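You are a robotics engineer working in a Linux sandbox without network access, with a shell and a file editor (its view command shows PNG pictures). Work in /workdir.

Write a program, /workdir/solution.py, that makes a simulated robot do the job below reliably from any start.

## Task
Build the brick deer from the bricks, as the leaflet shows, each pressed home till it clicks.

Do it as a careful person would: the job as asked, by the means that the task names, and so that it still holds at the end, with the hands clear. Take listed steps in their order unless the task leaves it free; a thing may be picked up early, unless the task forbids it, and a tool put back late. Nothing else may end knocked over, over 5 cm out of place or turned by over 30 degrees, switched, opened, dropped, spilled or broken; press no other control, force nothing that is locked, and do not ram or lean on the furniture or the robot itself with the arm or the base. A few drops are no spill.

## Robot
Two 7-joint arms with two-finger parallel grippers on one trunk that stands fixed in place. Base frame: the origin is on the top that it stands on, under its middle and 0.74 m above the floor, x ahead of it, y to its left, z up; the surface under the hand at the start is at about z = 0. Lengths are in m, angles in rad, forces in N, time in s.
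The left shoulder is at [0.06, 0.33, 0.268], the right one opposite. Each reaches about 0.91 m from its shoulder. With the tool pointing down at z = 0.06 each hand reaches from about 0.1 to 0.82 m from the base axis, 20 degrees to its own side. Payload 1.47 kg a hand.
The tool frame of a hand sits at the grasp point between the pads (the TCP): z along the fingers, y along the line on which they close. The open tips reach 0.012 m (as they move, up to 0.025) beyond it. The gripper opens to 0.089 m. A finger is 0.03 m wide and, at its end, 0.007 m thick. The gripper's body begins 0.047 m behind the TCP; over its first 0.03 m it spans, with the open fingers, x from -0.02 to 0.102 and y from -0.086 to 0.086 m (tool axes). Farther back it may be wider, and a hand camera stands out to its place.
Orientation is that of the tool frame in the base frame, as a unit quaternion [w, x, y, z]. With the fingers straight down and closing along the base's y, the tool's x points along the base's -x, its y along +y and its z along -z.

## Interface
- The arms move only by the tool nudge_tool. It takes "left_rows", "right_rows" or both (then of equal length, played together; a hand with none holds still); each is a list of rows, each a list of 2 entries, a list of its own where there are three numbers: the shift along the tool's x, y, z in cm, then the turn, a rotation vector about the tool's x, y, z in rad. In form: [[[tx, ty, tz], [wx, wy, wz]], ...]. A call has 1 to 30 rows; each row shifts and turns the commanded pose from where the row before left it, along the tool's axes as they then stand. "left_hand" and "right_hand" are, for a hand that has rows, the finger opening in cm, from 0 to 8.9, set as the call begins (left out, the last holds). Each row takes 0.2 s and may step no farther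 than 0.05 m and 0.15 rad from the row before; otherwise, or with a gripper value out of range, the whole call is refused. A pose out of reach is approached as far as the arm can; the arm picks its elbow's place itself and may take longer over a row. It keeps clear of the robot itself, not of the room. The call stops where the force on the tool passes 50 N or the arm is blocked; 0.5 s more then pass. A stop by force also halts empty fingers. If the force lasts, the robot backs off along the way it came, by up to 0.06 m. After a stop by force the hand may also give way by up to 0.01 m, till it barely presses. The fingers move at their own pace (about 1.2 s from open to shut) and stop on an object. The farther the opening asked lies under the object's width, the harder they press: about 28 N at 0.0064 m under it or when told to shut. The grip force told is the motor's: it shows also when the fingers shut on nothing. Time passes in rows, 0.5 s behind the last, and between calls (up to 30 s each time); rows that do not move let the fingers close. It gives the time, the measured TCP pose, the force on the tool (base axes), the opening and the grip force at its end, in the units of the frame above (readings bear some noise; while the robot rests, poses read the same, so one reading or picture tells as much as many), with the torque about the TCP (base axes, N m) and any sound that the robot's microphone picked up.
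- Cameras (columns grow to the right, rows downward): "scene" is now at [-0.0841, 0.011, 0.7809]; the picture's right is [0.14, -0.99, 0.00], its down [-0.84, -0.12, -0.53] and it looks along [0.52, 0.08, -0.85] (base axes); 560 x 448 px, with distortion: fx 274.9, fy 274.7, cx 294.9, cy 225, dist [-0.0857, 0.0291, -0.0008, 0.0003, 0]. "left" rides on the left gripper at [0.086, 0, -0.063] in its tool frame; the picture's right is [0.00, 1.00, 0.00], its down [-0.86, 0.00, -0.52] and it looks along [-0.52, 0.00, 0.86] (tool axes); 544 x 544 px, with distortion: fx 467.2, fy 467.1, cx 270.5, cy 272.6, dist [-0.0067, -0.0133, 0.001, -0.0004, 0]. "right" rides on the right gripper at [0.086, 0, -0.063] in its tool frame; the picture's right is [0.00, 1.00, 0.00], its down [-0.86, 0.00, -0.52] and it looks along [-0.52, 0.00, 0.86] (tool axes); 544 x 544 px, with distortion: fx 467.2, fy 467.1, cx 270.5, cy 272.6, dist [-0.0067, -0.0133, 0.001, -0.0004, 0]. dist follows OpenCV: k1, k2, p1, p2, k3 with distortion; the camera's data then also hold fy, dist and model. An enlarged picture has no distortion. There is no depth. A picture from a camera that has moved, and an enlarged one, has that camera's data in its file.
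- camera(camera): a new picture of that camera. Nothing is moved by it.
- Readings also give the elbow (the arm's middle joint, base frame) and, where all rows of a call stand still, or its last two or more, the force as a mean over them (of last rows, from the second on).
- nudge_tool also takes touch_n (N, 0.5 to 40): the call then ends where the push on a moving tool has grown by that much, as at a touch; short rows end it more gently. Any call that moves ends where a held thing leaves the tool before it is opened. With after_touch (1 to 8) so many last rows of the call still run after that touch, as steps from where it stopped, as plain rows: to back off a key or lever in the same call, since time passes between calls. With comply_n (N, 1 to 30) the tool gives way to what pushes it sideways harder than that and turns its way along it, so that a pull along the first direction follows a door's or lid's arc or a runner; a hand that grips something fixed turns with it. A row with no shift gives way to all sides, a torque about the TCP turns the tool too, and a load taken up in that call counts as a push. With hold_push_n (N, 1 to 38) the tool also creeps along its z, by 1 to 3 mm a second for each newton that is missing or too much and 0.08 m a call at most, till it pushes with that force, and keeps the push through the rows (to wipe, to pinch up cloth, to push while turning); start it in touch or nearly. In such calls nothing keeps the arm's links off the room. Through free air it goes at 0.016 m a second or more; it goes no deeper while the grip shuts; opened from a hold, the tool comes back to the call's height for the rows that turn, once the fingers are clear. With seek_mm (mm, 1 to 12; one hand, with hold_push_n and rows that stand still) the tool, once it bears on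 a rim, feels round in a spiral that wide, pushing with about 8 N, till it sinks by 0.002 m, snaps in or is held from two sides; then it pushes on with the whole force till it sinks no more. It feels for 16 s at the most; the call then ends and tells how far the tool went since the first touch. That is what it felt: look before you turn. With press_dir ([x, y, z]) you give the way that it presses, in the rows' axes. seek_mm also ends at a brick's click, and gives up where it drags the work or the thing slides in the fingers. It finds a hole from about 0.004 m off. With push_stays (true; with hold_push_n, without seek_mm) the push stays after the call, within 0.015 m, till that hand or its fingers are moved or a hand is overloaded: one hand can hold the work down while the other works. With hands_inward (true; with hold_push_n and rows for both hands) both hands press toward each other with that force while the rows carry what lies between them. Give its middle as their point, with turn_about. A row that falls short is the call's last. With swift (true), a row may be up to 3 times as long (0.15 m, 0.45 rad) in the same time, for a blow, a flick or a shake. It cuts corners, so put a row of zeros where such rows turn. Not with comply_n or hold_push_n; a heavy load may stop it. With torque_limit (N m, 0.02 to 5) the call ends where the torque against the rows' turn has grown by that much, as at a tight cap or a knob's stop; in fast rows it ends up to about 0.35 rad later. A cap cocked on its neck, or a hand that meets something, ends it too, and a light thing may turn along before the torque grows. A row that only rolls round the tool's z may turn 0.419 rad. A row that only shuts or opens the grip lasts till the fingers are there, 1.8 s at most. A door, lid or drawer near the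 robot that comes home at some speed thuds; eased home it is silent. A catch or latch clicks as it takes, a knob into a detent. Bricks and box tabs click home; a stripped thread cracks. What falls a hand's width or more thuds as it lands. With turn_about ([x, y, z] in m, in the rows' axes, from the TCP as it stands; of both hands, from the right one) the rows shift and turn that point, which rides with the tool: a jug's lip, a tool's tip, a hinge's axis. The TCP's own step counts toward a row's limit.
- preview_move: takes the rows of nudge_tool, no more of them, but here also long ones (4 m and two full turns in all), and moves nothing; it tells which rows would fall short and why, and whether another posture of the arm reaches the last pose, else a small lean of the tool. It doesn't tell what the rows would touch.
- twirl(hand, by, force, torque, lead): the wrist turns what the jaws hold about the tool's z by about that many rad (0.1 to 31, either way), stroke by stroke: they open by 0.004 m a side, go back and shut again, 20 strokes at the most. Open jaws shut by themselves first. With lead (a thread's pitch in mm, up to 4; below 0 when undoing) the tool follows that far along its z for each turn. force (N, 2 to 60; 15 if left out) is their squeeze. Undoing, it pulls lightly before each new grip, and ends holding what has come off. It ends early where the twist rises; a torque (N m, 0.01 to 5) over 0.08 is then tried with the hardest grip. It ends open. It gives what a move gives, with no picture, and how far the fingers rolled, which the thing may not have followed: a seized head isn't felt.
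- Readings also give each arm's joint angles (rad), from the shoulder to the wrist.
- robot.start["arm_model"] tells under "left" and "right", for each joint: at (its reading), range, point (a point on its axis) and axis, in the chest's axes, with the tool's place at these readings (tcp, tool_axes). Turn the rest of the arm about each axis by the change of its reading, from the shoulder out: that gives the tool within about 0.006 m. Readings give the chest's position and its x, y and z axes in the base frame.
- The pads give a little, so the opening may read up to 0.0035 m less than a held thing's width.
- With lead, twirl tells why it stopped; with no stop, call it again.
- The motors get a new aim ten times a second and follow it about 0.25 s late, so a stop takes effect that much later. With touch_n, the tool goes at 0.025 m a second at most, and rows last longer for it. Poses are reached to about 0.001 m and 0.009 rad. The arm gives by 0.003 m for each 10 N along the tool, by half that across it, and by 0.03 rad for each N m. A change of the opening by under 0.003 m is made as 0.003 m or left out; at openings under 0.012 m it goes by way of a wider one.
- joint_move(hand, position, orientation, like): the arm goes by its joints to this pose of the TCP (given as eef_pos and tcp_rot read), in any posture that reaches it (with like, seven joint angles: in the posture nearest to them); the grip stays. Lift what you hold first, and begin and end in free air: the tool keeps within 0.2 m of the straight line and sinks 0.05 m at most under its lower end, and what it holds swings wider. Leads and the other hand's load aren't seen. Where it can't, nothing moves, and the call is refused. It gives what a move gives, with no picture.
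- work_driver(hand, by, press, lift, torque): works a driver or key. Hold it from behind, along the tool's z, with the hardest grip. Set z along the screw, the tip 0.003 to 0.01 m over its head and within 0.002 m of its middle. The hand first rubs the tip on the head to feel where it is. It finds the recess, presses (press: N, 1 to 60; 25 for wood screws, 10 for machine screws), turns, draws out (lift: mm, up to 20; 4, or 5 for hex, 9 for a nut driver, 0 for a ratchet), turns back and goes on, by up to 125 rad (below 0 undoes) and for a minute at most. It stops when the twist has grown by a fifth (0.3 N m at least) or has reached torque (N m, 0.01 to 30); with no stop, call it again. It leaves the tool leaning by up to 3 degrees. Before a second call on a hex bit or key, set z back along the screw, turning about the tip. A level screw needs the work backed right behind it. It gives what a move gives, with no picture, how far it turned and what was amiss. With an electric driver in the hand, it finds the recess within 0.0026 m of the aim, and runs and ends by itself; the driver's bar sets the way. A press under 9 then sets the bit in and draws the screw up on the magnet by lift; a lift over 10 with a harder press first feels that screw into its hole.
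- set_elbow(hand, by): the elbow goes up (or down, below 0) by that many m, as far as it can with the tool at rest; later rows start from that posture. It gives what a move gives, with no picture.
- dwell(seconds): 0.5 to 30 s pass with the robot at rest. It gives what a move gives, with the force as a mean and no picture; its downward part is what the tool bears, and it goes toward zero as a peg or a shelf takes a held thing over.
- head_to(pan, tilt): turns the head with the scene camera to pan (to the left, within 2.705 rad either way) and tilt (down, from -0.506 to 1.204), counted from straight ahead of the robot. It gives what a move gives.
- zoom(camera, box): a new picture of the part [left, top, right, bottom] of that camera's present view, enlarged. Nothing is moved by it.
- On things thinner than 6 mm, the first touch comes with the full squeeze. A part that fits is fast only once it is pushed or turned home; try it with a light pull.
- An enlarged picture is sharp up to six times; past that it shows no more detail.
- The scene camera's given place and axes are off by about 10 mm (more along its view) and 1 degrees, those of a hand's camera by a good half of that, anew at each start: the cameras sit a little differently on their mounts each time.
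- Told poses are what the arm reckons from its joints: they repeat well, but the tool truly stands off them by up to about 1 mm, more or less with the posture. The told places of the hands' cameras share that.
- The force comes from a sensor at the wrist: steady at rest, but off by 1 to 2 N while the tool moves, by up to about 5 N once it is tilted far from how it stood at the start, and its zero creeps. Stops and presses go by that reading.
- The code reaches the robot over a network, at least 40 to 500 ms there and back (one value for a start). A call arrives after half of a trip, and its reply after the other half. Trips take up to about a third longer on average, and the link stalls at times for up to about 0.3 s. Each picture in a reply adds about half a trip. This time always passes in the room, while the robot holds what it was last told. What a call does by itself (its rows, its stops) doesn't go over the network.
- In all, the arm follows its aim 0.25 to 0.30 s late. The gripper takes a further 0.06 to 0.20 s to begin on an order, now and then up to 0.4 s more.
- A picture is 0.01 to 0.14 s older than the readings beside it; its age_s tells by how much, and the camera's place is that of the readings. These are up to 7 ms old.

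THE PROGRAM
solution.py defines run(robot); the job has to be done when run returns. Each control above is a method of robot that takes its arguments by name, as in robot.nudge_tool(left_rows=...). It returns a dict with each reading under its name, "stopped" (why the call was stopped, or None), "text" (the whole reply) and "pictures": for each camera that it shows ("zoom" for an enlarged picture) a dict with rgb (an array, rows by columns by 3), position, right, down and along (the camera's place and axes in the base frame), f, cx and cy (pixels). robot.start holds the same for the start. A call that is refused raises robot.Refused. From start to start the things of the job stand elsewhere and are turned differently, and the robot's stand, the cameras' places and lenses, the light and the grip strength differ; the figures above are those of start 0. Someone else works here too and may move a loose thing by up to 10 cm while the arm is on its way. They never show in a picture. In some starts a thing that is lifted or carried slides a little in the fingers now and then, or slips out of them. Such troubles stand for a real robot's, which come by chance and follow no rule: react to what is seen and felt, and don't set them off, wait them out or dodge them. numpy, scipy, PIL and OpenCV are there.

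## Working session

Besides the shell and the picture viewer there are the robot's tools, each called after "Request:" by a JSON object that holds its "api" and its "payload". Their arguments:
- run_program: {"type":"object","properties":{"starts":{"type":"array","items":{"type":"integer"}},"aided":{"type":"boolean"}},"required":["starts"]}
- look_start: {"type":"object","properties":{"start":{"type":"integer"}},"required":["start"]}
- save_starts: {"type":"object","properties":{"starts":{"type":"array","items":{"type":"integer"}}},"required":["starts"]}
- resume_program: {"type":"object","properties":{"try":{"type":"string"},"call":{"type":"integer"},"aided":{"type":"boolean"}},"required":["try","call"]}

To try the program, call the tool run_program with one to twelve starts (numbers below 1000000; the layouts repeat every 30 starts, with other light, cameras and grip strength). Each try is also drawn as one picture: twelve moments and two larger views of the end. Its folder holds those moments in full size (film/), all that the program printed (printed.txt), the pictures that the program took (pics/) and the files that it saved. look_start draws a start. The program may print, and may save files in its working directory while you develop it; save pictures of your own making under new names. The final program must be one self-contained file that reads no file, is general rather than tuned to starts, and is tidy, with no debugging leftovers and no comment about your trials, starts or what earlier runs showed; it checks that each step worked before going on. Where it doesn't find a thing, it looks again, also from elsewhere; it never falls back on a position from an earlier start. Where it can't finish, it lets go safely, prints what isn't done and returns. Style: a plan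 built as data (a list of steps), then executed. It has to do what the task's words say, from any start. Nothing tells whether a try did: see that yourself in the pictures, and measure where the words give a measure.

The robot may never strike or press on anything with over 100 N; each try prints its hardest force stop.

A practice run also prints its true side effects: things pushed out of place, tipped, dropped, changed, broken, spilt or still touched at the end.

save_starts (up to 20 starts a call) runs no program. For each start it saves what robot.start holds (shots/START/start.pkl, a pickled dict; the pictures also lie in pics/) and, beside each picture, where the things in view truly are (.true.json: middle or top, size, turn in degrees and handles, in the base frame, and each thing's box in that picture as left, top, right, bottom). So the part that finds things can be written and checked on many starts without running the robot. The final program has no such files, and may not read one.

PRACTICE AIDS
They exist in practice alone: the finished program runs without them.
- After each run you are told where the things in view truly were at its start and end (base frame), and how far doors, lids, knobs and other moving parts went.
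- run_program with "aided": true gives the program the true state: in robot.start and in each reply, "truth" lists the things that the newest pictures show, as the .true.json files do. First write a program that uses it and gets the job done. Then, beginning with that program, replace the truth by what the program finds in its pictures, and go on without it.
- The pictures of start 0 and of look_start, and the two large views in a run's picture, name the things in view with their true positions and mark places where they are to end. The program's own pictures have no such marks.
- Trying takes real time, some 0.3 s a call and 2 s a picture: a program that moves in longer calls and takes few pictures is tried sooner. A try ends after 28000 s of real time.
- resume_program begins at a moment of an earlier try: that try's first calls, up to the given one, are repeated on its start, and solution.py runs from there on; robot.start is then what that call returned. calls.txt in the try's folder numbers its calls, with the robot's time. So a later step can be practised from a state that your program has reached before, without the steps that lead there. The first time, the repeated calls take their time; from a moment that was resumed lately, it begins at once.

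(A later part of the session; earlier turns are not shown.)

```bash
cd /workdir; cat src/65_lookout.py src/70_moves.py
```

```text
# ---------------------------------------------------------------- moving about and looking

VIEW_YAWS = np.arange(8) * np.pi / 4
PLUMB = 0.54
LYING_BASE = (0.004, 0.004, 0.0004, 0.002, 0.002, 0.03)
SEARCH_VIEWS = 14


def travel(table, arm, joints):
    """Takes an arm to a posture through free air, after parking the other one."""
    partner = table.rig.other(arm)
    legs = [(arm, joints)]
    if np.abs(partner.joints - partner.parked()).max() > 0.4:
        legs.insert(0, (partner, partner.parked()))
    for mover, goal in legs:
        space = table.space(mover, mover.opening, mover.held, TRAVEL_MARGIN, other=table.rig.other(mover).joints)
        for attempt in range(6):
            route = space.route(mover.joints, goal, attempt)
            if route is not None and all(table.rig.swing(mover, posture) for posture in route):
                break
        else:
            raise Setback(f"there is no clear way for the {mover.name} arm")
        log("  travel", mover.name, len(route), np.abs(mover.joints - goal).max().round(2), space.clearance(np.array([mover.joints, goal])))  #dev


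def scene_view(rig):
    """The scene camera's picture, with its colour cast removed and the robot blocked out."""
    picture = rig.picture("scene")
    plain = View(picture)
    ahead = (np.abs(plain.ground(plain.pixels())[..., :2] - (0.3, 0)) < (0.15, 0.2)).all(-1)
    view = View(picture, tint=table_tint(plain, ahead))
    view.blocked = view.mask(balls=np.vstack([POLE] + [arm.cover(arm.joints, 0.015) for arm in rig.arms]))
    return view


def look_over_room(rig):
    """Raises both arms out of the scene camera's way, and finds the leaflet, the wall and the cup."""
    for arm in rig.arms:
        rig.swing(arm, arm.parked())
    view = scene_view(rig)
    leaflet, score = find_leaflet(view)
    for pan in (0.0, -0.6, 0.6):
        if score < 0.9:
            rig.call("head_to", pan=pan, tilt=1.0)
            view = scene_view(rig)
            leaflet, score = find_leaflet(view)
    log("leaflet", p6(leaflet), score)  #dev
    if score < 0.7:
        raise Setback("the leaflet is not to be seen")
    wall = find_wall(view, leaflet)
    local = apply(inverse(wall), view.ground(view.pixels()))
    top = (local[..., 0] < 0.15) & (local[..., 0] > -0.85) & (np.abs(local[..., 1]) < 0.85) & ~view.blocked
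    return Table(rig, leaflet, wall, find_cups(view, top & ~grown(view.mask([Body(LEAFLET, leaflet)]), 6))), view


def sharpness(distances):
    """How well bricks are told apart from these distances, from 0 to 1."""
    return np.interp(distances, (0.2, 0.45, 0.6, 0.8), (0.98, 0.9, 0.5, 0.0))


class Lookout:
    """Looks for things and keeps what is known of the table up to date."""

    def __init__(self, rig, table):
        self.rig, self.table = rig, table

    def look(self, arm, box=None):
        view = self.rig.look(arm, box)
        bodies = fingers(arm.tool, arm.opening) + self.table.furniture()
        view.blocked = grown(view.mask(bodies, self.table.links(arm, arm.joints)), 5)
        if arm.held is not None:
            view.blocked |= grown(view.mask(moved(arm.tool, [arm.held])), 20)
        return view

    def open_top(self, view):
        return self.table.covers(view.ground(view.pixels())) & ~view.blocked

    def vantage(self, arms, aims, distances, points, weights, leans=(PLUMB, 0.2), avoid=()):
        """Moves one of the arms to where its camera sees most of the weighted points; gives that arm."""
        options = []
        for arm in arms:
            goals = np.array([arm.facing(*way) for way in itertools.product(aims, distances, VIEW_YAWS, leans)])
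            goals = goals[np.linalg.norm(arm.wrists(goals), axis=1) < WRIST_REACH - 0.02]
            hidden = arm.camera(np.eye(4)).mask(fingers(np.eye(4), arm.opening) + [arm.held] * bool(arm.held))

            def worth(tool, arm=arm, hidden=hidden):
                camera = arm.camera(tool)
                pixels = camera.project(points)
                columns, rows = np.clip(pixels, 0, camera.shape - 1).astype(int).T
                shown = camera.shows(pixels, 35) & ~hidden[rows, columns]
                novelty = min([gap(tool, used)[1] / 2 for used in avoid] + [1]) + 0.05
                return weights * shown * sharpness(np.linalg.norm(points - camera.eye, axis=1)) * novelty

            goals = goals[np.argsort([-worth(goal).sum() for goal in goals])[:90]]
            joints, which = arm.postures(goals, (0.0, 0.5, -0.5))
            if not len(which):
                continue
            free = self.table.space(arm, arm.opening, arm.held, TRAVEL_MARGIN).clearance(joints) > 0.02
            handicaps = np.exp(-0.04 * arm.effort(arm.joints, joints) - 0.15 * arm.strain(joints)) * free
            for goal in np.unique(which[free])[:40]:
                best = np.argmax(handicaps * (which == goal))
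                camera = arm.camera(goals[goal])
                blocked = hidden_by(self.table.furniture() + self.table.standing(), camera.eye, points)
                blocked |= camera.meets(self.table.links(arm, joints[best])[:-len(hand_balls(0)) - len(LINK_BALLS)],
                                        points - camera.eye)
                options.append((worth(goals[goal])[~blocked].sum() * handicaps[best], arm, joints[best]))
        for gain, arm, joints in sorted(options, key=lambda option: -option[0])[:1]:
            if gain > 0:
                travel(self.table, arm, joints)
                return arm
        raise Setback("there is no place to look from")

    def take_hints(self, view):
        """Takes the base's rough pose, and where else something lies, from the scene camera."""
        table = self.table
        view.blocked |= grown(view.mask(table.furniture()), 3)
        allowed = self.open_top(view)
        base = find_base(view, allowed)
        if base is not None:
            table.base = base[0] if table.base is None else nearest([base[0], base[0] @ flat(0, 0, np.pi)], table.base)
            allowed &= ~grown(view.mask(table.standing()), 3)
        pixels = view.project(table.cells)
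        marked = sample(np.float32(grown(sharp_edges(view) & allowed, 3)), pixels)
        table.interest = np.where(sample(np.float32(allowed), pixels) > 0.5, 0.03 + 2 * marked, 0.3)
        return base is not None

    def green_misfit(self, view, base):
        """The area (cm2) in which the view's green and the base's pose disagree; green that is covered counts less."""
        scale = view.scale(base[:3, 3])
        margin = 0.004 * scale + 0.008 * view.f
        plate = view.mask([Body(BASE, base)])
        judged = self.open_top(view) & ~grown(view.mask(moved(base, self.table.built)), margin)
        judged &= ~view.mask([Body(LEAFLET, self.table.leaflet @ pose((-0.025, y, 0))) for y in (-0.025, 0.025)])
        green = cv2.morphologyEx(np.uint8(view.greenness() > 0.07), cv2.MORPH_OPEN, np.ones((3, 3))) > 0
        wrong = (green & ~grown(plate, margin)) + 0.2 * (~grown(~plate, margin) & ~grown(green, margin))
        return wrong[judged].sum() / (0.01 * scale) ** 2

    def fit_base(self, view, freedom=LYING_BASE, depths=(0.0,)):
        """Finds the base, with what stands on it, in a view that shows all of it; gives the fit or None.

        depths: how much farther than the camera's place suggests the base may seem to be.
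        """
        table = self.table
        rough = find_base(view, self.open_top(view))
        if rough is None or not rough[1]:
            return None
        turns = [rough[0], rough[0] @ flat(0, 0, np.pi)]
        turns = turns if len(table.built) % 2 or len(table.built) > 5 else [nearest(turns, table.base)]
        guesses = [pose(depth * unit(turn[:3, 3] - view.eye)) @ turn for turn in turns for depth in depths]
        level = freedom[:3] + (0.0001, 0.0001, 0.03)
        found = max((fit(view, table.work(), guess, level, 0.005) for guess in guesses), key=merit)
        for _ in range(2):
            found = fit(view, table.work(), found.pose, freedom, 0.001)
        log("  base fit", p6(found.pose), round(found.support, 2), round(self.green_misfit(view, found.pose), 1))  #dev
        return found if found.support > 0.35 and self.green_misfit(view, found.pose) < 4 else None

    def face_base(self, arms, avoid=()):
        corners = apply(self.table.base, BASE.corners * (1.15, 1.25, 0) + (0, 0, 0.011))
        return self.vantage(arms, [self.table.base[:3, 3]], (0.27, 0.33, 0.42, 0.52), corners, 1.0, (0.0, 0.9), avoid)

    def park(self):
        for arm in self.rig.arms:
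            if np.abs(arm.joints - arm.parked()).max() > 0.4:
                travel(self.table, arm, arm.parked())

    def spot_base(self, view=None):
        """Looks for the base with the scene camera."""
        self.park()
        if self.take_hints(view or scene_view(self.rig)):
            return
        for pan in (0.0, -0.6, 0.6):
            self.rig.call("head_to", pan=pan, tilt=1.0)
            if self.take_hints(scene_view(self.rig)):
                return
        raise Setback("the base plate is not to be seen")

    def calibrate(self, arm):
        """Finds how the hand's camera sits and what its colour cast is, from three views of the base."""
        sightings, tools = [], []
        for _ in range(8):
            self.face_base([arm], tools[-2:])
            tools.append(arm.tool)
            if len(tools) == 1:
                view = self.look(arm)
                arm.tint = table_tint(view, self.open_top(view))
            view = self.look(arm)
            found = self.fit_base(view, (0.005, 0.005, 0.008, 0.02, 0.02, 0.03), np.linspace(-0.036, 0.036, 13))
            if found is None:
                self.spot_base()
                continue
            sightings = sightings[-2:] + [(view.told, inverse(view.pose) @ found.pose)]
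            self.table.base = levelled(found.pose)
            if len(sightings) == 3:
                correction, base, misfit = mount_correction(sightings, self.table.base)
                log("calibrated", arm.name, p6(correction), p6(base), round(misfit, 1), arm.tint)  #dev
                if misfit < 4:
                    arm.correction, self.table.base = correction, base
                    return
        raise Setback(f"the {arm.name} hand's camera could not be calibrated")

    def study_leaflet(self):
        """Looks at the leaflet from near by, to keep clear of it by a small margin."""
        table = self.table
        border = on_sheet(list(itertools.product((-0.225, 0, 0.225), (-0.01, 0.15, 0.31))))
        border = apply(table.leaflet, border - (0.04, 0, 0) + (0, 0, 0.02))
        arm = self.vantage(self.rig.arms, [border.mean(0)], (0.45, 0.52, 0.6), border, 1.0, (-0.3, 0.0, PLUMB, 1.0))
        view = self.rig.look(arm)
        view.blocked = grown(view.mask(fingers(arm.tool, arm.opening), table.links(arm, arm.joints)), 5)
        leaflet, score = settle_leaflet(view, table.leaflet, 0.08)
        log("leaflet", p6(leaflet), score)  #dev
        if score > 0.3:
            table.leaflet = leaflet

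    def locate_base(self):
        """Finds the base again after it was moved."""
        for _ in range(3):
            found = self.fit_base(self.look(self.face_base(self.rig.arms)))
            if found is not None:
                self.table.base = levelled(found.pose)
                return
            self.spot_base()
        raise Setback("the base plate could not be found again")

    def recheck(self, view, brick, bare):
        """Fits a brick again near where it was; gives it, or None if it is not there."""
        solid = KINDS[brick.kind].solid
        covers = self.table.standing() + [body_of(other) for other in self.table.loose if other is not brick]
        found = fit_lying(view, self.table, solid, brick.pose, 0.004, covers)
        body = Body(solid, found.pose)
        background = table_colour(view, view.mask([body]), bare) if found.support > 0.42 else None
        if background is None or KINDS[brick.kind].colour not in colours_of(view, body, background):
            return None
        return Loose(brick.kind, found.pose, np.linalg.norm(found.pose[:3, 3] - view.eye))

    def bare_top(self, view):
        """The pixels that look onto the table beside the work."""
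        margin = 0.003 * view.scale(self.table.base[:3, 3]) + 2
        return self.open_top(view) & ~grown(view.mask(self.table.standing()), margin)

    def survey(self, arm):
        """Takes a picture and notes the loose bricks in it; gives the view."""
        table = self.table
        view = self.look(arm)
        misfit = self.green_misfit(view, table.base)
        if misfit > 4:
            log("  green misfit", misfit)  #dev
            raise BaseMoved("the base plate is not where it was")
        bare = self.bare_top(view)
        found, left = find_bricks(view, table, bare, off_green(view, table) & bool(table.fallen))
        allowed = self.open_top(view) & ~view.mask(table.standing()[1:])
        fresh = [Loose(kind, seen.pose, np.linalg.norm(seen.pose[:3, 3] - view.eye)) for kind, seen in found]
        puzzling = np.zeros_like(allowed)
        for blob in left:
            puzzling[blob[:, 1], blob[:, 0]] = True
        pixels = view.project(table.cells)
        distances = np.linalg.norm(table.cells - view.eye, axis=1)
        shown = sample(np.float32(~grown(~allowed, 4)), pixels) > 0.5
        doubtful = sample(np.float32(grown(puzzling, 8)), pixels) > 0.5
        table.interest[shown] *= 1 - sharpness(distances[shown])
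        table.interest[doubtful] = np.maximum(table.interest, table.patience)[doubtful]
        table.patience[doubtful & shown] *= 0.4
        kept = [self.reconcile(view, allowed, bare, puzzling, brick, fresh) for brick in table.loose]
        table.loose = [brick for brick in kept if brick is not None] + fresh
        log("  survey", arm.name, len(found), len(left), "known", len(table.loose), "green", round(misfit, 1))  #dev
        return view

    def reconcile(self, view, allowed, bare, puzzling, brick, fresh):
        """What is to be kept of a known brick after a new view; removes poorer sightings of it from fresh."""
        middle = middle_of(brick)
        distance = np.linalg.norm(middle - view.eye)
        poorer = distance > max(0.3, 1.3 * brick.distance)
        for i, other in enumerate(fresh):
            if np.linalg.norm(middle_of(other) - middle) < 0.018:
                if poorer:
                    del fresh[i]
                return brick if poorer else None
        pixels = np.round(view.project(apply(brick.pose, KINDS[brick.kind].solid.corners))).astype(int)
        inside = view.mask([body_of(brick)])
        if not view.shows(pixels).all() or allowed[inside].mean() < 0.7:
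            return brick
        if puzzling[inside].mean() > 0.15:
            return brick if distance > 0.3 else self.recheck(view, brick, bare)
        again = self.recheck(view, brick, bare)
        if again is None:
            log("  gone", brick.kind, p6(brick.pose))  #dev
            self.table.interest[self.table.near(middle, 0.13)] += 0.5
        return again

    def search(self, steps, views=SEARCH_VIEWS):
        """Looks about until the bricks for these steps are known."""
        table = self.table
        for _ in range(views):
            if not table.missing(steps):
                break
            aims = table.cells[CHANCE.choice(len(table.cells), 10, p=table.interest / table.interest.sum())]
            self.survey(self.vantage(self.rig.arms, aims, (0.25, 0.42), table.cells + (0, 0, 0.011), table.interest))
# ---------------------------------------------------------------- choosing grips and postures

FINGER_HALF = 0.015
PRESSING_DEPTH, FULL_DEPTH = 0.0112, 0.045
TIP_OVER_TABLE = 0.0014
HOVER = 0.06
ROOMY, SNUG = 0.018, 0.008
LEAST_ROOM = 0.003
LEANS = (-0.55, -0.4, -0.25, 0.0, 0.25, 0.5, 0.75, 1.0, 1.15, 1.25)

# tool: its pose in the brick's frame; face: the one that the brick is to be laid on, or None if it is to be pressed.
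Grip = namedtuple("Grip", "tool width face cost")
Approach = namedtuple("Approach", "goal joints cost")
Take = namedtuple("Take", "arm brick grip opening approach")


def laying_lean(tool, face):
    """The lean of a tool, given in a brick's frame, that turns a face down as far as it can; and what is left over."""
    x, _, z = face @ tool[:3, :3]
    wanted = np.arctan2(-x, z)
    lean = np.clip(wanted, LEANS[0], LEANS[-1])
    return lean, abs(wanted - lean)


def finger_place(solid, tool, axis, floors, depth, offsets):
    """Where, from a tool's pose in the middle of a brick, the fingertips cover most of two opposite faces, and how much.

    floors: for each pose of the brick that counts, the tool's lean and the table's depth under the brick's middle.
    """
    back = inverse(tool)
    tips = np.full(len(offsets), apply(back, solid.corners)[:, 2].min() + depth)
    for lean, below in floors:
        room = below - TIP_OVER_TABLE + offsets * np.sin(lean) - FINGER_HALF * abs(np.sin(lean))
        tips = np.minimum(tips, room / np.cos(lean))
    x, _, z = apply(back, solid.points).T
    covered = np.maximum(tips[:, None] - z, 0) * (np.abs(x - offsets[:, None]) < FINGER_HALF)
    along = solid.points[:, axis]
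    cover = np.minimum(covered @ (along < along.min() + 0.0003), covered @ (along > along.max() - 0.0003))
    best = np.argmax(cover * (1 - 12 * np.abs(offsets)))
    return pose((offsets[best], 0, tips[best])), cover[best]


def grips(brick, face, floor):
    """The grips on a loose brick with which it can be laid on a face; with no face, those to press it home with."""
    solid, middle = KINDS[brick.kind].solid, middle_of(brick)
    result = []
    for axis, side, lean in itertools.product(range(3), (1, -1), LEANS if face else [0.0]):
        way, width = side * brick.pose[:3, axis], np.ptp(solid.hull[:, axis])
        if abs(way[2]) > 0.35 or width > 0.07 or (face or BOTTOM)[axis]:
            continue
        tool = inverse(brick.pose) @ downward(middle, np.arctan2(way[1], way[0]) + np.pi / 2, lean)
        later, left_over = laying_lean(tool, face or BOTTOM)
        falls_upright = 0.7 * np.arctan(solid.size[abs(1 - axis)] / solid.size[2] / 1.2)
        if left_over > (falls_upright if face == BOTTOM else 0.05):
            continue
        lowest = (apply(inverse(tool), solid.hull) @ (-np.sin(later), 0, np.cos(later))).max()
        depth, offsets = (FULL_DEPTH, np.linspace(-0.04, 0.04, 21)) if face else (PRESSING_DEPTH, np.zeros(1))
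        tips, cover = finger_place(solid, tool, axis, [(lean, middle[2] - floor), (later, lowest)], depth, offsets)
        if cover > 0.002:
            cost = (abs(lean) + abs(later)) / 2 + 2 * left_over + (0.015 / cover if face else 0)
            result.append(Grip(tool @ tips @ pose((0, 0, -finger_reach(width))), width, face, cost))
    return result


def width_of(held):
    return np.ptp(apply(held.pose, held.solid.hull)[:, 1])


def just_over(goal):
    return raised(goal, 0.024)


def hover_over(goal):
    return just_over(goal) @ pose((0, 0, -HOVER))


def approaches(space, goals):
    """For each goal, the best posture over it from which the tool can glide down to it, or None."""
    arm, goals = space.arm, np.array(goals)
    result = [None] * len(goals)
    joints, which = arm.postures(goals)
    if not len(which):
        return result
    strain = arm.strain(joints)
    joints, low = space.glide(joints, just_over(goals[which]))
    joints[low > 0], high = space.glide(joints[low > 0], hover_over(goals[which[low > 0]]))
    room = low.copy()
    room[low > 0] = np.minimum(low[low > 0], high)
    costs = np.maximum(strain, arm.strain(joints)) + 100 * np.maximum(0.022 - room, 0)
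    for i in np.argsort(-costs):
        if room[i] > LEAST_ROOM:
            result[which[i]] = Approach(goals[which[i]], joints[i], costs[i])
    return result


def cheapest(options):
    return min(filter(None, options), key=lambda option: option.cost, default=None)


def to_press(brick):
    return [None] if lies_flat(brick.pose) else []


def lying_face(brick):
    kind = KINDS[brick.kind]
    return min((BOTTOM,) + kind.halfway + kind.rests, key=lambda face: brick.pose[2, :3] @ face)


def to_right(brick):
    return [BOTTOM]


def to_turn_halfway(brick):
    halfway = KINDS[brick.kind].halfway
    return [] if lying_face(brick) in halfway + (BOTTOM,) else halfway


def to_shift(brick):
    return [] if lying_face(brick) == BOTTOM else [lying_face(brick)]


class Planner:
    """Chooses the arm, the grip and the postures with which a brick is taken and put."""

    def __init__(self, rig, table):
        self.rig, self.table = rig, table

    def takes(self, bricks, faces):
        """The ways in which one of these loose bricks can be taken, the best first; faces(brick) tells what for."""
        table, result = self.table, []
        for brick, arm in itertools.product(bricks, self.rig.arms):
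            floors = [0.0]
            if table.at_base(middle_of(brick)) and not lies_flat(brick.pose):
                floors.append(max(apply(brick.pose, body_of(brick).solid.hull)[:, 2].min(), BASE_TOP) + 0.001)
            options = [grip for face in faces(brick) for floor in floors for grip in grips(brick, face, floor)]
            for width in {grip.width for grip in options}:
                left = [grip for grip in options if grip.width == width]
                for spare, extra in ((ROOMY, 0.0), (SNUG, 1.0)):
                    space = table.space(arm, width + spare, without=brick)
                    found = approaches(space, [brick.pose @ grip.tool for grip in left])
                    result += [Take(arm, brick, grip, width + spare, way._replace(cost=way.cost + extra + grip.cost))
                               for grip, way in zip(left, found) if way]
                    left = [grip for grip, way in zip(left, found) if not way]
        return sorted(result, key=lambda take: take.approach.cost)

    def seating(self, arm, step, tool, width):
        """The best way to bring a step's brick to its seat, given the tool's pose in the brick's frame."""
        seats = alike(step.kind, self.table.base @ seat_of(step))
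        return cheapest(approaches(self.table.space(arm, width + SNUG), [seat @ tool for seat in seats]))

    def direct(self, step, bricks):
        """The best way to take one of these bricks so that the same hand can press it home, or None."""
        best, lowest = None, np.inf
        for take in self.takes(bricks, to_press):
            if take.approach.cost >= lowest:
                break
            way = self.seating(take.arm, step, take.grip.tool, take.grip.width)
            if way is not None:
                solid = KINDS[step.kind].solid
                cost = take.approach.cost + way.cost + (take.grip.width > solid.size[:2].min())
                cost += 0.05 * take.arm.effort(take.approach.joints, way.joints)
                if cost < lowest:
                    best, lowest = take, cost
        return best

    def spots(self, without):
        """Free places on the table, those first that are handy for both arms."""
        table = self.table
        cells = table.cells[::3]
        free = np.min([box_distance(box, cells + (0, 0, 0.01)) for box in table.space(self.rig.arms[0], 0, without=without).boxes], 0)
        beside = np.linalg.norm(cells - table.base[:3, 3], axis=1)
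        reaches = np.array([np.linalg.norm((cells - arm.shoulder)[:, :2], axis=1) for arm in self.rig.arms])
        costs = np.abs(reaches - 0.48).max(0) + 3 * np.maximum(0.08 - free, 0) + 2 * np.maximum(0.2 - beside, 0)
        chosen = []
        for i in np.argsort(costs):
            if free[i] > 0.035 and all(np.linalg.norm(cells[i] - other) > 0.06 for other in chosen) and len(chosen) < 10:
                chosen.append(cells[i])
        return chosen

    def layings(self, arm, kind, held, face, without=None):
        """The ways to lay a held brick on a face, each with the brick as it will then lie."""
        space = self.table.space(arm, width_of(held) + ROOMY, held, without=without)
        lean = laying_lean(inverse(held.pose), face)[0]
        over = pose(-apply(held.pose, held.solid.middle)) @ held.pose
        for spot in self.spots(without):
            places = [grounded(held.solid, downward(spot, yaw, lean) @ over) for yaw in VIEW_YAWS]
            ways = approaches(space, [place @ inverse(held.pose) for place in places])
            for way in sorted(filter(None, ways), key=lambda way: way.cost)[:3]:
                yield way, Loose(kind, resting(held.solid, way.goal @ held.pose, face), 0.25)

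    def helpful(self, layings):
        """The first of these layings after which the brick can be taken on towards its seat, or None."""
        for way, brick in layings:
            if lies_flat(brick.pose):
                if self.direct(self.table.steps_for(brick.kind)[0], [brick]):
                    return way, brick
            elif self.takes([brick], to_right) or self.takes([brick], to_turn_halfway):
                return way, brick
        return None

    def relay(self, bricks):
        """A way to take one of these bricks so that it can be laid down better, or None."""
        for faces in (to_right, to_turn_halfway, to_shift):
            for take in self.takes(bricks, faces)[:6]:
                held = Body(KINDS[take.brick.kind].solid, inverse(take.grip.tool))
                if self.helpful(self.layings(take.arm, take.brick.kind, held, take.grip.face, take.brick)):
                    return take
        return None

    def choose(self, step):
        """What to take next for a step: a brick for its seat, one to lay down better, or one that is in the way."""
        table = self.table
        bricks = [brick for brick in table.loose if brick.kind == step.kind]
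        bricks = [brick for brick in bricks if table.at_base(middle_of(brick)) and not lies_flat(brick.pose)] or bricks
        beside = [other for other in table.loose if table.steps_for(other.kind)
                  and any(0 < np.linalg.norm(middle_of(other) - middle_of(brick)) < 0.09 for brick in bricks)]
        take = self.direct(step, bricks) or self.relay(bricks) or self.relay(beside)
        if take is None:
            raise Setback(f"no hand can reach a {step.kind}")
        return take
```

```bash
cd /workdir; cat src/80_builder.py
```

```text
# ---------------------------------------------------------------- seeing a held brick and its seat

CLOSE_UP = (100, 120, 440, 460)
LEVEL = (0.002, 0.002, 0.002, 1e-5, 1e-5, 0.03)
TILTED = (0.002, 0.001, 0.003, 0.003, 0.06, 0.02)


def slid_poses(view, arm, covers):
    """The likeliest poses for a held brick that may have slid and turned between the fingers."""
    best = []
    for depth, tilt in itertools.product(np.arange(-0.009, 0.01, 0.003), np.arange(-0.32, 0.33, 0.08)):
        middle = arm.tool @ pose((0, 0, depth), (0, tilt, 0))
        lines = outline(view, [arm.held], middle, covers)
        if len(lines.points) > 24:
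            frames = flat_grid(middle, np.linspace(-0.012, 0.012, 49), np.linspace(-0.0015, 0.0015, 5), [0])
            scores = edge_scores(view, frames, lines.points[::2], lines.tangents[::2])
            best.append((scores.max(), frames[scores.argmax()]))
    return [frame for _, frame in sorted(best, key=lambda pair: -pair[0])[:5]]


def see_held(view, arm, thorough):
    """The held brick as the view shows it, in the tool's frame; a tilt too slight to be sure of is left out."""
    covers = fingers(arm.tool, arm.opening)
    found = fit(view, [arm.held], arm.tool, TILTED, 0.002, covers)
    if thorough or found.support < 0.42:
        others = [fit(view, [arm.held], frame, TILTED, NEAR_EDGE, covers) for frame in slid_poses(view, arm, covers)]
        found = max([found] + others, key=merit)
    change = inverse(arm.tool) @ found.pose
    log("  held", p6(change), round(found.support, 2))  #dev
    if found.support < 0.3:
        raise Setback("the brick is not to be made out in the hand")
    corners = apply(arm.held.pose, arm.held.solid.corners)
    if abs(turn_of(change)[1]) * np.ptp(corners[:, 0]) < 0.001:
        shift = apply(change, corners.mean(0)) - corners.mean(0)
        change = inverse(arm.tool) @ fit(view, [arm.held], arm.tool @ pose(shift), LEVEL, NEAR_EDGE, covers).pose
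    return Body(arm.held.solid, change @ arm.held.pose)


def level_move(planned, seen):
    """The move over the table that takes a brick from where it was expected to where it is seen.

    None if what is seen is something else, or lies on another face.
    """
    if seen.kind != planned.kind or np.linalg.norm(middle_of(seen) - middle_of(planned)) > 0.012:
        return None
    change = nearest(alike(seen.kind, seen.pose), planned.pose) @ inverse(planned.pose)
    turn = flat(0, 0, yaw_of(change))
    if gap(turn, change)[1] > 0.15 or abs(yaw_of(change)) > 0.5 or abs((middle_of(seen) - middle_of(planned))[2]) > 0.004:
        return None
    return pose((middle_of(seen) - apply(turn, middle_of(planned))) * (1, 1, 0)) @ turn


def see_work(view, arm, table, step, reach):
    """Fits the bricks about a step's seat, and corrects the base's pose by them; gives the fit."""
    seat = seat_of(step)
    upper = [body for body in moved(inverse(seat), table.work()) if body.pose[2, 3] + body.solid.high[2] > -0.022]
    covers = fingers(arm.tool, arm.opening) + (moved(arm.tool, [arm.held]) if arm.held else [])
    found = fit(view, upper, table.base @ seat, LEVEL, reach, covers)
    log("  seat", p6(inverse(table.base @ seat) @ found.pose)[[0, 1, 2, 5]], round(found.support, 2))  #dev
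    if found.support < 0.35:
        raise BaseMoved("the work is not where it was")
    table.base = found.pose @ inverse(seat)
    return found


# ---------------------------------------------------------------- building

GUARD = 5
SIGHTING_HEIGHT = 0.009
LAST_HEIGHT = 0.0054
MOUTH_HEIGHT = 0.00375
CLICK_HEIGHT = 0.0016
# The first go is set off on purpose: resting on top of the studs tells the seat's height exactly.
OFFSETS = [(0, 0.0025, 0), (0, 0, 0), (0, 0, 0), (0.0007, 0, 0), (-0.0007, 0, 0), (0, 0.0007, 0), (0, -0.0007, 0)]
LIGHT_PUSH, GRIP_LIMIT, FINGERTIP_LIMIT = 5, 23, 42
TRIES = 16


class Builder:
    """Takes bricks and presses them home.

    kind: that of the brick in the hand; face: the one to lay it on, or None while the grip is good for pressing.
    """

    def __init__(self, rig, table, lookout):
        self.rig, self.table, self.lookout = rig, table, lookout
        self.planner = Planner(rig, table)
        self.base_lost = False
        self.kind = self.face = self.descent = None
        self.clicked = False
        self.doubts = 0

    def holder(self):
        return next((arm for arm in self.rig.arms if arm.held is not None), None)

    def creep(self, arm, goal):
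        """Moves the tool in a straight line, ready to stop at a touch."""
        self.descent = self.descent or (arm, arm.tool)
        if self.rig.glide(arm, goal, step=0.02, touch_n=GUARD)["stopped"]:
            log("  creep stopped", arm.force, p6(inverse(goal) @ arm.tool))  #dev
            raise Setback(f"the {arm.name} hand was stopped on its way down")

    def rise(self):
        """Takes the hand that has crept down among the bricks straight up, and back to where it came from."""
        (arm, hover), self.descent = self.descent, None
        height = (hover @ pose((0, 0, HOVER)) - arm.tool)[2, 3]
        if height > 0.001:
            self.rig.glide(arm, raised(arm.tool, height), step=0.012, rest=0)
        self.rig.glide(arm, hover, rest=0)

    def check_way(self, arm, space, goals):
        joints = arm.joints[None]
        for goal in goals:
            joints, room = space.glide(joints, goal[None])
            if room[0] < 0.001:
                raise Setback("the way down is not clear")

    def holds(self, arm):
        return abs(arm.opening - width_of(arm.held)) < 0.006

    def check_hold(self, arm):
        if not self.holds(arm):
            raise Setback(f"the brick is not in the {arm.name} hand")

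    def close_in(self, take):
        """Brings the open hand down round a loose brick, looking at it on the way; gives the tool's goal."""
        table, arm, planned = self.table, take.arm, take.brick
        self.lookout.survey(arm)
        brick = next((brick for brick in table.loose if level_move(planned, brick) is not None), None)
        if brick is None:
            raise Setback(f"the {planned.kind} is not where it was")
        goal = level_move(planned, brick) @ take.approach.goal
        self.check_way(arm, table.space(arm, take.opening, without=brick), [just_over(goal), goal])
        self.creep(arm, just_over(goal))
        view = self.lookout.look(arm, CLOSE_UP if take.grip.face is None else None)
        seen = self.lookout.recheck(view, brick, self.lookout.bare_top(view))
        move = seen and level_move(planned, seen)
        table.forget(brick)
        table.interest[table.near(middle_of(brick), 0.13)] += 0.1
        table.interest[table.near(middle_of(brick), 0.13 if move is None else 0.03)] += 0.5
        if move is None:
            raise Setback(f"the {planned.kind} is not where it was")
        log("  moved by", p6(inverse(goal) @ move @ take.approach.goal)[[0, 1, 5]], "from survey", p6(inverse(planned.pose) @ move @ planned.pose)[[0, 1, 5]])  #dev
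        goal = move @ take.approach.goal
        if gap(arm.tool, just_over(goal))[0] > 0.002:
            self.creep(arm, just_over(goal))
        self.creep(arm, goal)
        return goal

    def take(self, take):
        """Grips a loose brick and lifts it."""
        rig, table, arm = self.rig, self.table, take.arm
        log(" take", take.brick.kind, arm.name, p6(take.brick.pose), lying_face(take.brick), "to", take.grip.face, "lean", laying_lean(take.approach.goal, BOTTOM)[0].round(2), round(take.grip.width, 3), round(take.approach.cost, 2))  #dev
        rig.set_fingers(arm, take.opening)
        travel(table, arm, take.approach.joints)
        goal = self.close_in(take)
        rig.set_fingers(arm, 0.0)
        off = inverse(goal) @ arm.tool
        actual = take.grip.tool @ pose(off[:3, 3] * (1, 0, 1), turn_of(off) * (0, 1, 0))
        log("  gripped", arm.opening, p6(off), arm.force)  #dev
        self.kind, self.face = take.brick.kind, take.grip.face
        arm.held = Body(KINDS[self.kind].solid, inverse(actual))
        self.check_hold(arm)
        self.rise()
        self.check_hold(arm)
        table.interest[table.near(middle_of(take.brick), 0.03)] *= 0.1

    def home(self, arm, step):
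        """The tool's pose with the held brick in its seat."""
        seat = nearest(alike(step.kind, self.table.base @ seat_of(step)), arm.tool @ arm.held.pose)
        return seat @ inverse(arm.held.pose)

    def sight(self, arm, step, height=None):
        """Looks at the held brick and its seat together; gives the tool's pose with the brick in its seat.

        A picture is unsure along the line of sight only; the brick's height over its seat, if known, settles that.
        """
        self.check_hold(arm)
        view = self.rig.look(arm, CLOSE_UP)
        arm.held = see_held(view, arm, False)
        found = see_work(view, arm, self.table, step, 0.004)
        if height is not None:
            ray = apply(found.pose, np.average(found.outline.points, 0, found.agrees)) - view.eye
            error = (arm.tool - self.home(arm, step))[2, 3] - height
            log("  settle", (1000 * error).round(2), (ray @ arm.tool[:3, :3] / ray[2]).round(2))  #dev
            self.table.base = pose(ray * error / ray[2]) @ self.table.base
        return self.home(arm, step)

    def line_up(self, arm, step):
        """Brings the held brick to a little over its studs; gives the tool's pose with the brick in its seat."""
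        home = self.home(arm, step)
        for _ in range(4):
            self.creep(arm, raised(home, SIGHTING_HEIGHT))
            before, home = home, self.sight(arm, step)
            if gap(before, home)[0] < 0.002 and gap(before, home)[1] < 0.02:
                return home
        raise Setback("the brick does not keep still over its seat")

    def steady(self, arm, goal):
        """Brings the held brick to a near place more exactly than one move does; the tool keeps its tilt."""
        for count, gain in enumerate((0.8, 0.7, 0.6, 0.6)):
            shift = ((goal - arm.tool) @ arm.held.pose)[:3, 3]
            turn = turn_of(goal @ inverse(arm.tool)) * (0, 0, 1)
            log("  at", (1000 * shift).round(2), np.degrees(turn[2]).round(2))  #dev
            if count and np.linalg.norm(shift[:2]) + abs(turn[2]) * arm.held.solid.size[0] / 2 < 0.00055:
                break
            self.rig.shift(arm, shift * (gain, gain, 0.9), turn * gain)

    def touch(self, arm, zero):
        """Comes straight down until the tool bears on something."""
        start = arm.tool
        for _ in range(9):
            if (arm.force - zero)[2] > 1.5:
                return
            self.rig.shift(arm, (start - arm.tool)[:3, 3] * (0.5, 0.5, 0) - (0, 0, 0.0011))
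        raise Setback(f"there is nothing under the {arm.name} hand")

    def ease(self, arm, lead, lift=0.0):
        """Takes back the push that has built up since the arm had this lead."""
        change = lead - arm.lead()
        self.rig.shift(arm, change[:3] + (0, 0, lift), change[3:])

    def press(self, arm, zero, allowed):
        """Presses harder and harder, without pushing sideways, until the force is what allowed() gives."""
        start = arm.tool
        for _ in range(24):
            load, limit = arm.force - zero, allowed()
            log("   press", load, p6(inverse(start) @ arm.tool), limit)  #dev
            if load[2] > limit - 1 or (start - arm.tool)[2, 3] > 0.006:
                break
            self.rig.bear(arm, start[:3, 3], (-load[0], -load[1], min(6, 2 + limit - load[2])))
        self.table.base = pose((arm.tool - start)[:3, 3] * (1, 1, 0)) @ self.table.base

    def seat(self, arm, step):
        """Feels the held brick onto its studs and presses it down; tells whether it clicked home."""
        rig = self.rig
        home = self.line_up(arm, step)
        zero, top, clicks = arm.force, -np.inf, rig.sounds["click"]

        def height():
            return arm.tool[2, 3] - top + STUD_HEIGHT

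        def allowed():
            nonlocal clicks
            if height() > CLICK_HEIGHT:
                clicks = rig.sounds["click"]
            if rig.sounds["click"] > clicks:
                return 0
            return LIGHT_PUSH if height() > MOUTH_HEIGHT else min(GRIP_LIMIT, 1 + 4.5 * step.studs)

        for offset in OFFSETS:
            self.steady(arm, raised(home, LAST_HEIGHT) @ pose(offset))
            lead = arm.lead()
            self.touch(arm, zero)
            log("  touch", (1000 * (arm.tool - home)[2, 3]).round(2), p6(inverse(home) @ arm.tool)[:2], arm.force - zero)  #dev
            if height() < STUD_HEIGHT + 0.0005:
                self.press(arm, zero, allowed)
            if height() < MOUTH_HEIGHT:
                self.ease(arm, lead)
                log("   ease", arm.force - zero, (1000 * height()).round(2), rig.sounds["click"] > clicks)  #dev
                keep = arm.held, self.table.base; log("  BIAS", step.kind, p6(inverse(self.sight(arm, step)) @ arm.tool)); arm.held, self.table.base = keep  #dev
                return rig.sounds["click"] > clicks
            top = max(top, arm.tool[2, 3])
            home = self.sight(arm, step, height())
            self.ease(arm, lead, 0.0013)
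        raise Setback("the brick does not go onto its studs")

    def put(self, arm, step, way):
        """Carries the held brick to its seat, presses it on and lets go."""
        table = self.table
        travel(table, arm, way.joints)
        self.check_hold(arm)
        self.face = BOTTOM
        arm.held = see_held(self.rig.look(arm, CLOSE_UP), arm, True)
        self.face = None
        see_work(self.lookout.survey(arm), arm, table, step, 0.007)
        opening = arm.opening + SNUG
        self.check_way(arm, table.space(arm, opening), [self.home(arm, step)])
        self.face = BOTTOM
        self.clicked = self.seat(arm, step)
        self.rig.set_fingers(arm, opening)
        arm.held = None
        table.built.append(Body(KINDS[step.kind].solid, seat_of(step)))
        self.rise()

    def firm(self, step, spot, limit, opening=0.0):
        """Presses with the fingertips on the studs over a spot of the base plate; gives what was heard."""
        rig, table, before = self.rig, self.table, self.rig.sounds.copy()
        over = np.add(spot, (0, 0, STUD_HEIGHT + finger_reach(opening) + 0.006))
        goals = [table.base @ downward(over, yaw) for yaw in VIEW_YAWS[::4 if opening else 2]]
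        options = [(way.cost + gap(arm.tool, table.base)[0], arm, way) for arm in rig.arms
                   for way in approaches(table.space(arm, opening), goals) if way]
        if not options:
            raise Setback(f"no hand can press on the {step.name}")
        _, arm, way = min(options, key=lambda option: option[0])
        tool = inverse(table.base) @ way.goal
        rig.set_fingers(arm, opening)
        travel(table, arm, way.joints)
        see_work(self.lookout.survey(arm), arm, table, step, 0.007)
        self.creep(arm, table.base @ tool)
        zero, lead = arm.force, arm.lead()
        self.touch(arm, zero)
        self.press(arm, zero, lambda: limit)
        self.ease(arm, lead, 0.002)
        self.rise()
        return rig.sounds - before

    def mislay(self, kind, point):
        """Notes that a brick has got away about here; over a seat, it may be left standing on the studs."""
        table = self.table
        table.fallen.add(kind)
        table.interest[table.near(point, 0.08)] += 1
        table.interest[table.near(point, 0.2)] += 0.5
        seat = raised(table.base @ seat_of(PLAN[len(table.built)]), STUD_HEIGHT)
        if np.linalg.norm(point - seat[:3, 3]) < 0.02:
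            table.loose.append(Loose(kind, seat, 0.25))

    def confirm(self, step):
        """Presses the last brick home if it has not clicked yet, and checks by sight that it sits in its seat."""
        table = self.table
        if not self.clicked:
            top = apply(seat_of(step), KINDS[step.kind].solid.studs.mean(0))
            self.clicked = self.firm(step, top, min(FINGERTIP_LIMIT, 6 * step.studs))["click"] > 0
            self.doubts += not self.clicked
        arm = min(self.rig.arms, key=lambda arm: gap(arm.tool, table.base)[0])
        for least in (0.45, 0.45, 0.33 if self.clicked else 0.45):
            found = see_work(self.lookout.survey(arm), arm, table, step, 0.005)
            table.base = levelled(table.base)
            own = found.agrees[found.outline.owner == found.outline.owner.max()]
            log("  confirm", len(own), own.mean().round(2))  #dev
            if own.mean() > least:
                return True
            arm = self.lookout.face_base(self.rig.arms, [arm.tool])
        self.mislay(step.kind, (table.base @ table.built.pop().pose)[:3, 3])
        raise Setback("the brick is not in its seat")

    def lay_down(self, arm):
        """Sets the held brick down on the table, if it can be done where it can then be taken with a better grip."""
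        rig, table = self.rig, self.table
        load = arm, self.kind, arm.held, self.face or BOTTOM
        laying = self.planner.helpful(self.planner.layings(*load)) or next(self.planner.layings(*load), None)
        if laying is None:
            raise Setback(f"there is no place to lay the {self.kind}")
        way, brick = laying
        log(" lay", p6(brick.pose), self.face, laying_lean(way.goal, BOTTOM)[0].round(2))  #dev
        travel(table, arm, way.joints)
        self.check_hold(arm)
        self.lookout.survey(arm)
        self.check_way(arm, table.space(arm, arm.opening + ROOMY, arm.held), [just_over(way.goal), raised(way.goal, 0.003)])
        self.creep(arm, just_over(way.goal))
        rig.glide(arm, raised(way.goal, -0.001), step=0.002, touch_n=2)
        self.check_hold(arm)
        log("  laid", p6(inverse(way.goal) @ arm.tool), arm.force)  #dev
        rig.set_fingers(arm, arm.opening + ROOMY)
        arm.held = None
        table.loose.append(brick)
        self.rise()

    def recover(self):
        """Notes a lost brick, lifts the hands out of tight places, and finds the base again if it was lost."""
        rig, table = self.rig, self.table
        for arm in rig.arms:
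            if arm.held is not None and not self.holds(arm):
                log("  LOST at", p6(arm.tool), arm.opening)  #dev
                self.mislay(self.kind, (arm.tool @ arm.held.pose)[:3, 3])
                arm.held = None
                rig.set_fingers(arm, arm.opening + SNUG)
        if self.descent is not None:
            self.rise()
        if self.base_lost:
            self.lookout.locate_base()
            self.base_lost = False
        if table.base is not None:
            table.base = levelled(table.base)

    def advance(self, step):
        """Has one go at a step; a brick that is not gripped right for its seat is laid down to be taken anew."""
        table = self.table
        if self.holder() is None:
            self.lookout.search(table.steps_for(step.kind) if step.kind in table.fallen else [step])
            if table.missing([step]):
                table.fallen.add(step.kind)
                raise Setback(f"no {step.kind} is to be found")
            self.take(self.planner.choose(step))
        arm = self.holder()
        way = None if self.face else self.planner.seating(arm, step, inverse(arm.held.pose), arm.opening)
        if way is None:
            self.lay_down(arm)
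        else:
            self.put(arm, step, way)

    def build(self, step):
        """Takes a step of the plan further; tells whether it is done."""
        if len(self.table.built) == PLAN.index(step):
            self.advance(step)
        return len(self.table.built) > PLAN.index(step) and self.confirm(step)

    def secure(self, firming):
        """Presses on the finished deer if a joint is in doubt; tells whether all has stayed together."""
        if not self.doubts + self.rig.sounds["pop"]:
            return True
        spot = (firming.x * PITCH, firming.y * PITCH, firming.level * PLATE)
        return not self.firm(firming.step, spot, firming.force, firming.opening)["pop"]

    def leave(self):
        """Lays down what is still held and takes the hands away."""
        if self.holder() is not None:
            self.lay_down(self.holder())
        self.lookout.park()

    def persist(self, job):
        """Has goes at a job, recovering from setbacks, until one ends without telling False; tells whether one did."""
        setbacks = 0
        for _ in range(job.tries):
            log("STEP", job.name, "call", self.rig.calls)  #dev
            for arm in self.rig.arms:
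                arm.unrest = 0.4 * max(setbacks - 1, 0)
            try:
                self.recover()
                if job.action(*job.arguments) is not False:
                    return True
            except Setback as setback:
                log("SETBACK", setback)  #dev
                print(f"{job.name}: {setback}")
                self.base_lost |= isinstance(setback, BaseMoved)
                setbacks += 1
        return False


# ---------------------------------------------------------------- the whole job

Job = namedtuple("Job", "name tries action arguments")


def jobs_for(builder, first_view):
    lookout = builder.lookout
    return ([Job("finding the base plate", 3, lookout.spot_base, [first_view])]
            + [Job(f"calibrating the {arm.name} camera", 3, lookout.calibrate, [arm]) for arm in builder.rig.arms]
            + [Job("looking at the leaflet", 3, lookout.study_leaflet, [])]
            + [Job(step.name, TRIES, builder.build, [step]) for step in PLAN]
            + [Job(f"firming the {firming.step.name}", 3, builder.secure, [firming]) for firming in FIRMINGS])


def run(robot):
    rig = Rig(robot)
    try:
        table, view = look_over_room(rig)
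    except Setback as setback:
        print(f"Nothing is built: {setback}")
        return
    builder = Builder(rig, table, Lookout(rig, table))
    jobs = jobs_for(builder, view)
    while jobs and builder.persist(jobs[0]):
        jobs.pop(0)
    builder.base_lost = False
    leaving = Job("taking the hands away", 4, builder.leave, [])
    if not builder.persist(leaving):
        jobs.append(leaving)
    print("Not done: " + ", ".join(job.name for job in jobs) if jobs else "The deer is built.")
```

```bash
cd /workdir; cat lg.sh; cat e_slip.py; cat rp.py; cat dv.py; ls runs | tail -12; ls runs/026_start3 | head
```

```text
#!/bin/bash
# lg.sh RUN FROM [N]: short log
sed -n "/STEP $2/,\$p" runs/$1/log.txt | grep -v "travel\|   press\|  at \|BIAS\|  seat\|  held\|settle\|  touch\|survey\|HEARD.*click\|   ease" | sed 's/  */ /g' | cut -c1-150 | head -${3:-30}

DROP_PANS = [0.143, -0.108, 0.286, -0.005]
_take, _run = Builder.take, run
DONE = set()
def take(self, t):
    _take(self, t)
    table, rig, arm, n = self.table, self.rig, t.arm, len(self.table.built)
    if not DROPPING or n in DONE: return
    DONE.add(n); rng = DROPPING[0]
    place = middle_of(t.brick)
    if rng.random() < 0.3: place = apply(table.base, (rng.choice([-1, 1]) * rng.uniform(0.07, 0.1), rng.uniform(-0.05, 0.05), 0))
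    lean = rng.choice([0.9, 1.2, 1.2, 1.4])
    for z in (0.09, 0.11, 0.14):
        joints, which = arm.postures([downward((place[0], place[1], z), yaw, lean) for yaw in VIEW_YAWS])
        joints = joints[table.space(arm, arm.opening, arm.held, TRAVEL_MARGIN).clearance(joints) > 0.015] if len(joints) else joints
        if len(joints):
            travel(table, arm, joints[np.argmin(arm.strain(joints) + 0.1 * arm.effort(arm.joints, joints))]); break
    rig.set_fingers(arm, arm.opening + 0.012); rig.set_fingers(arm, 0.0)
    log("DROP", t.brick.kind, place, lean, len(joints), "shot", rig.shots)
    raise Setback("test drop")
Builder.take = take
DROPPING = []
def run(robot):
    pan = robot.start["head pan, tilt"][0]
    if pan in DROP_PANS: DROPPING.append(np.random.default_rng(int(abs(pan) * 1000)))
    _run(robot)
from dv import *
import dev
class R:
    class Refused(Exception): pass
class Run:
    def __init__(self,d):
        self.d=d=glob.glob('runs/'+d+'*')[0] if not d.startswith('runs') else d; self.s=int(d.split('start')[1].split('_')[0]); self.st=[]
        with open(d+'/states.pkl','rb') as f:
            try:
                while 1: self.st.append(pickle.load(f))
            except EOFError: pass
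        self.fs=sorted(glob.glob(d+'/pics/*.png'),key=lambda f:int(f.split('/')[-1].split('_')[0]))[-len(self.st):]
        k=self.s if os.path.exists(f'shots/{self.s}') else self.s%30
        self.start=start(k)
    def index(self,call): return int(np.argmin([abs(s['call']-call) for s in self.st]))
    def at(self,i):
        r=R(); r.start=self.start; rig=Rig(r); t=restore(rig,self.st[i],self.st[0]['cells']); lo=Lookout(rig,t); b=Builder(rig,t,lo)
        pic=load(self.fs[i]); rig.picture=lambda *a,**k: pic
        arm=min(rig.arms,key=lambda a:np.linalg.norm((a.tool@a.mount)[:3,3]-pic['position']))
        b.carried=arm.held and name_of(arm.held.solid)
        return rig,t,lo,b,arm,View(pic,arm.correction,arm.tint)
import json,pickle,glob,sys,time
from dev import *
np.set_printoptions(precision=4,suppress=True,linewidth=170)
def load(f):
    c=json.load(open(f[:-4]+'.json')); c['rgb']=cv2.imread(f)[...,::-1].copy(); return c
def drawfit(img,view,ft,sc=1):
    uv=view.project(apply(ft.pose,ft.outline.points))
    for (u,v),a in zip(uv,ft.agrees):
        cv2.circle(img,(int(((u+.5)*sc-.5)*16),int(((v+.5)*sc-.5)*16)),16,(0,255,255) if a>0.4 else (0,0,255),-1,cv2.LINE_AA,4)
def canvas(view,sc=1): return cv2.resize(view.rgb[...,::-1],None,fx=sc,fy=sc,interpolation=cv2.INTER_CUBIC)
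def grid(ims,n,f='/tmp/a.png'):
    ims=list(ims)
    while len(ims)%n: ims.append(ims[0]*0)
    cv2.imwrite(f,np.vstack([np.hstack(ims[i:i+n]) for i in range(0,len(ims),n)]))
def p6(T): return np.r_[T[:3,3]*1000,np.degrees(turn_of(T))].round(2)
NAMES={'black two-by-two brick':'black 2x2','brown two-by-two brick':'brown 2x2','white two-by-two brick':'white 2x2','white two-by-two sloped brick':'white slope','brown two-by-three brick':'brown 2x3','brown two-by-six brick':'brown 2x6','brown two-by-four building plate':'brown 2x4 plate','beige one-by-two brick':'beige 1x2','beige one-by-four building plate':'beige 1x4 plate','green base plate':'base'}
def truth(s):
    th={}
    for k in [s]+[int(d.split('/')[1]) for d in glob.glob('shots/*') if int(d.split('/')[1])%30==s%30]:
      for f in glob.glob(f'shots/{k}/pics/*.true.json'):
        for t in json.load(open(f))['things']:
            if not any(n==t['name'] and np.hypot(c[0]-t['centre'][0],c[1]-t['centre'][1])<.025 for n,c in th): th[(t['name'],tuple(t['centre']))]=t
    return [(NAMES.get(t['name'],t['name']),flat(t['centre'][0],t['centre'][1],np.radians(t['yaw']))) for t in th.values()]
def start(s): return pickle.load(open(f'shots/{s}/start.pkl','rb'))
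def blocked_of(st,v,pad=0.018):
    balls=[head_post(st['head pan, tilt'][0])[1]]
    for n in ('left','right'):
        a=Arm(n,st); c,r=a.balls(a.joints[None],a.opening); balls.append(np.c_[c[0],r+pad])
    return v.ball_mask(np.vstack(balls))
def true_room(s):
    L=dict(truth(s))['leaflet']@flat(0,0,np.pi/2)
    yaw=np.round(yaw_of(L)/(np.pi/4))*np.pi/4
    return L,flat(L[0,3],L[1,3],yaw)@pose((0.12,0,0))
def rundata(d):
    s=int(d.split('start')[1]); st=start(s); fs=sorted(glob.glob(d+'/pics/*.png'))[3:]
    return s,st,fs
024_start10
025_start0
025_start22
025_start29
026_start0
026_start10
026_start13
026_start17
026_start22
026_start29
026_start3
026_start8
calls.txt
film
film.png
log.txt
pics
printed.txt
solution.py
states.pkl
```

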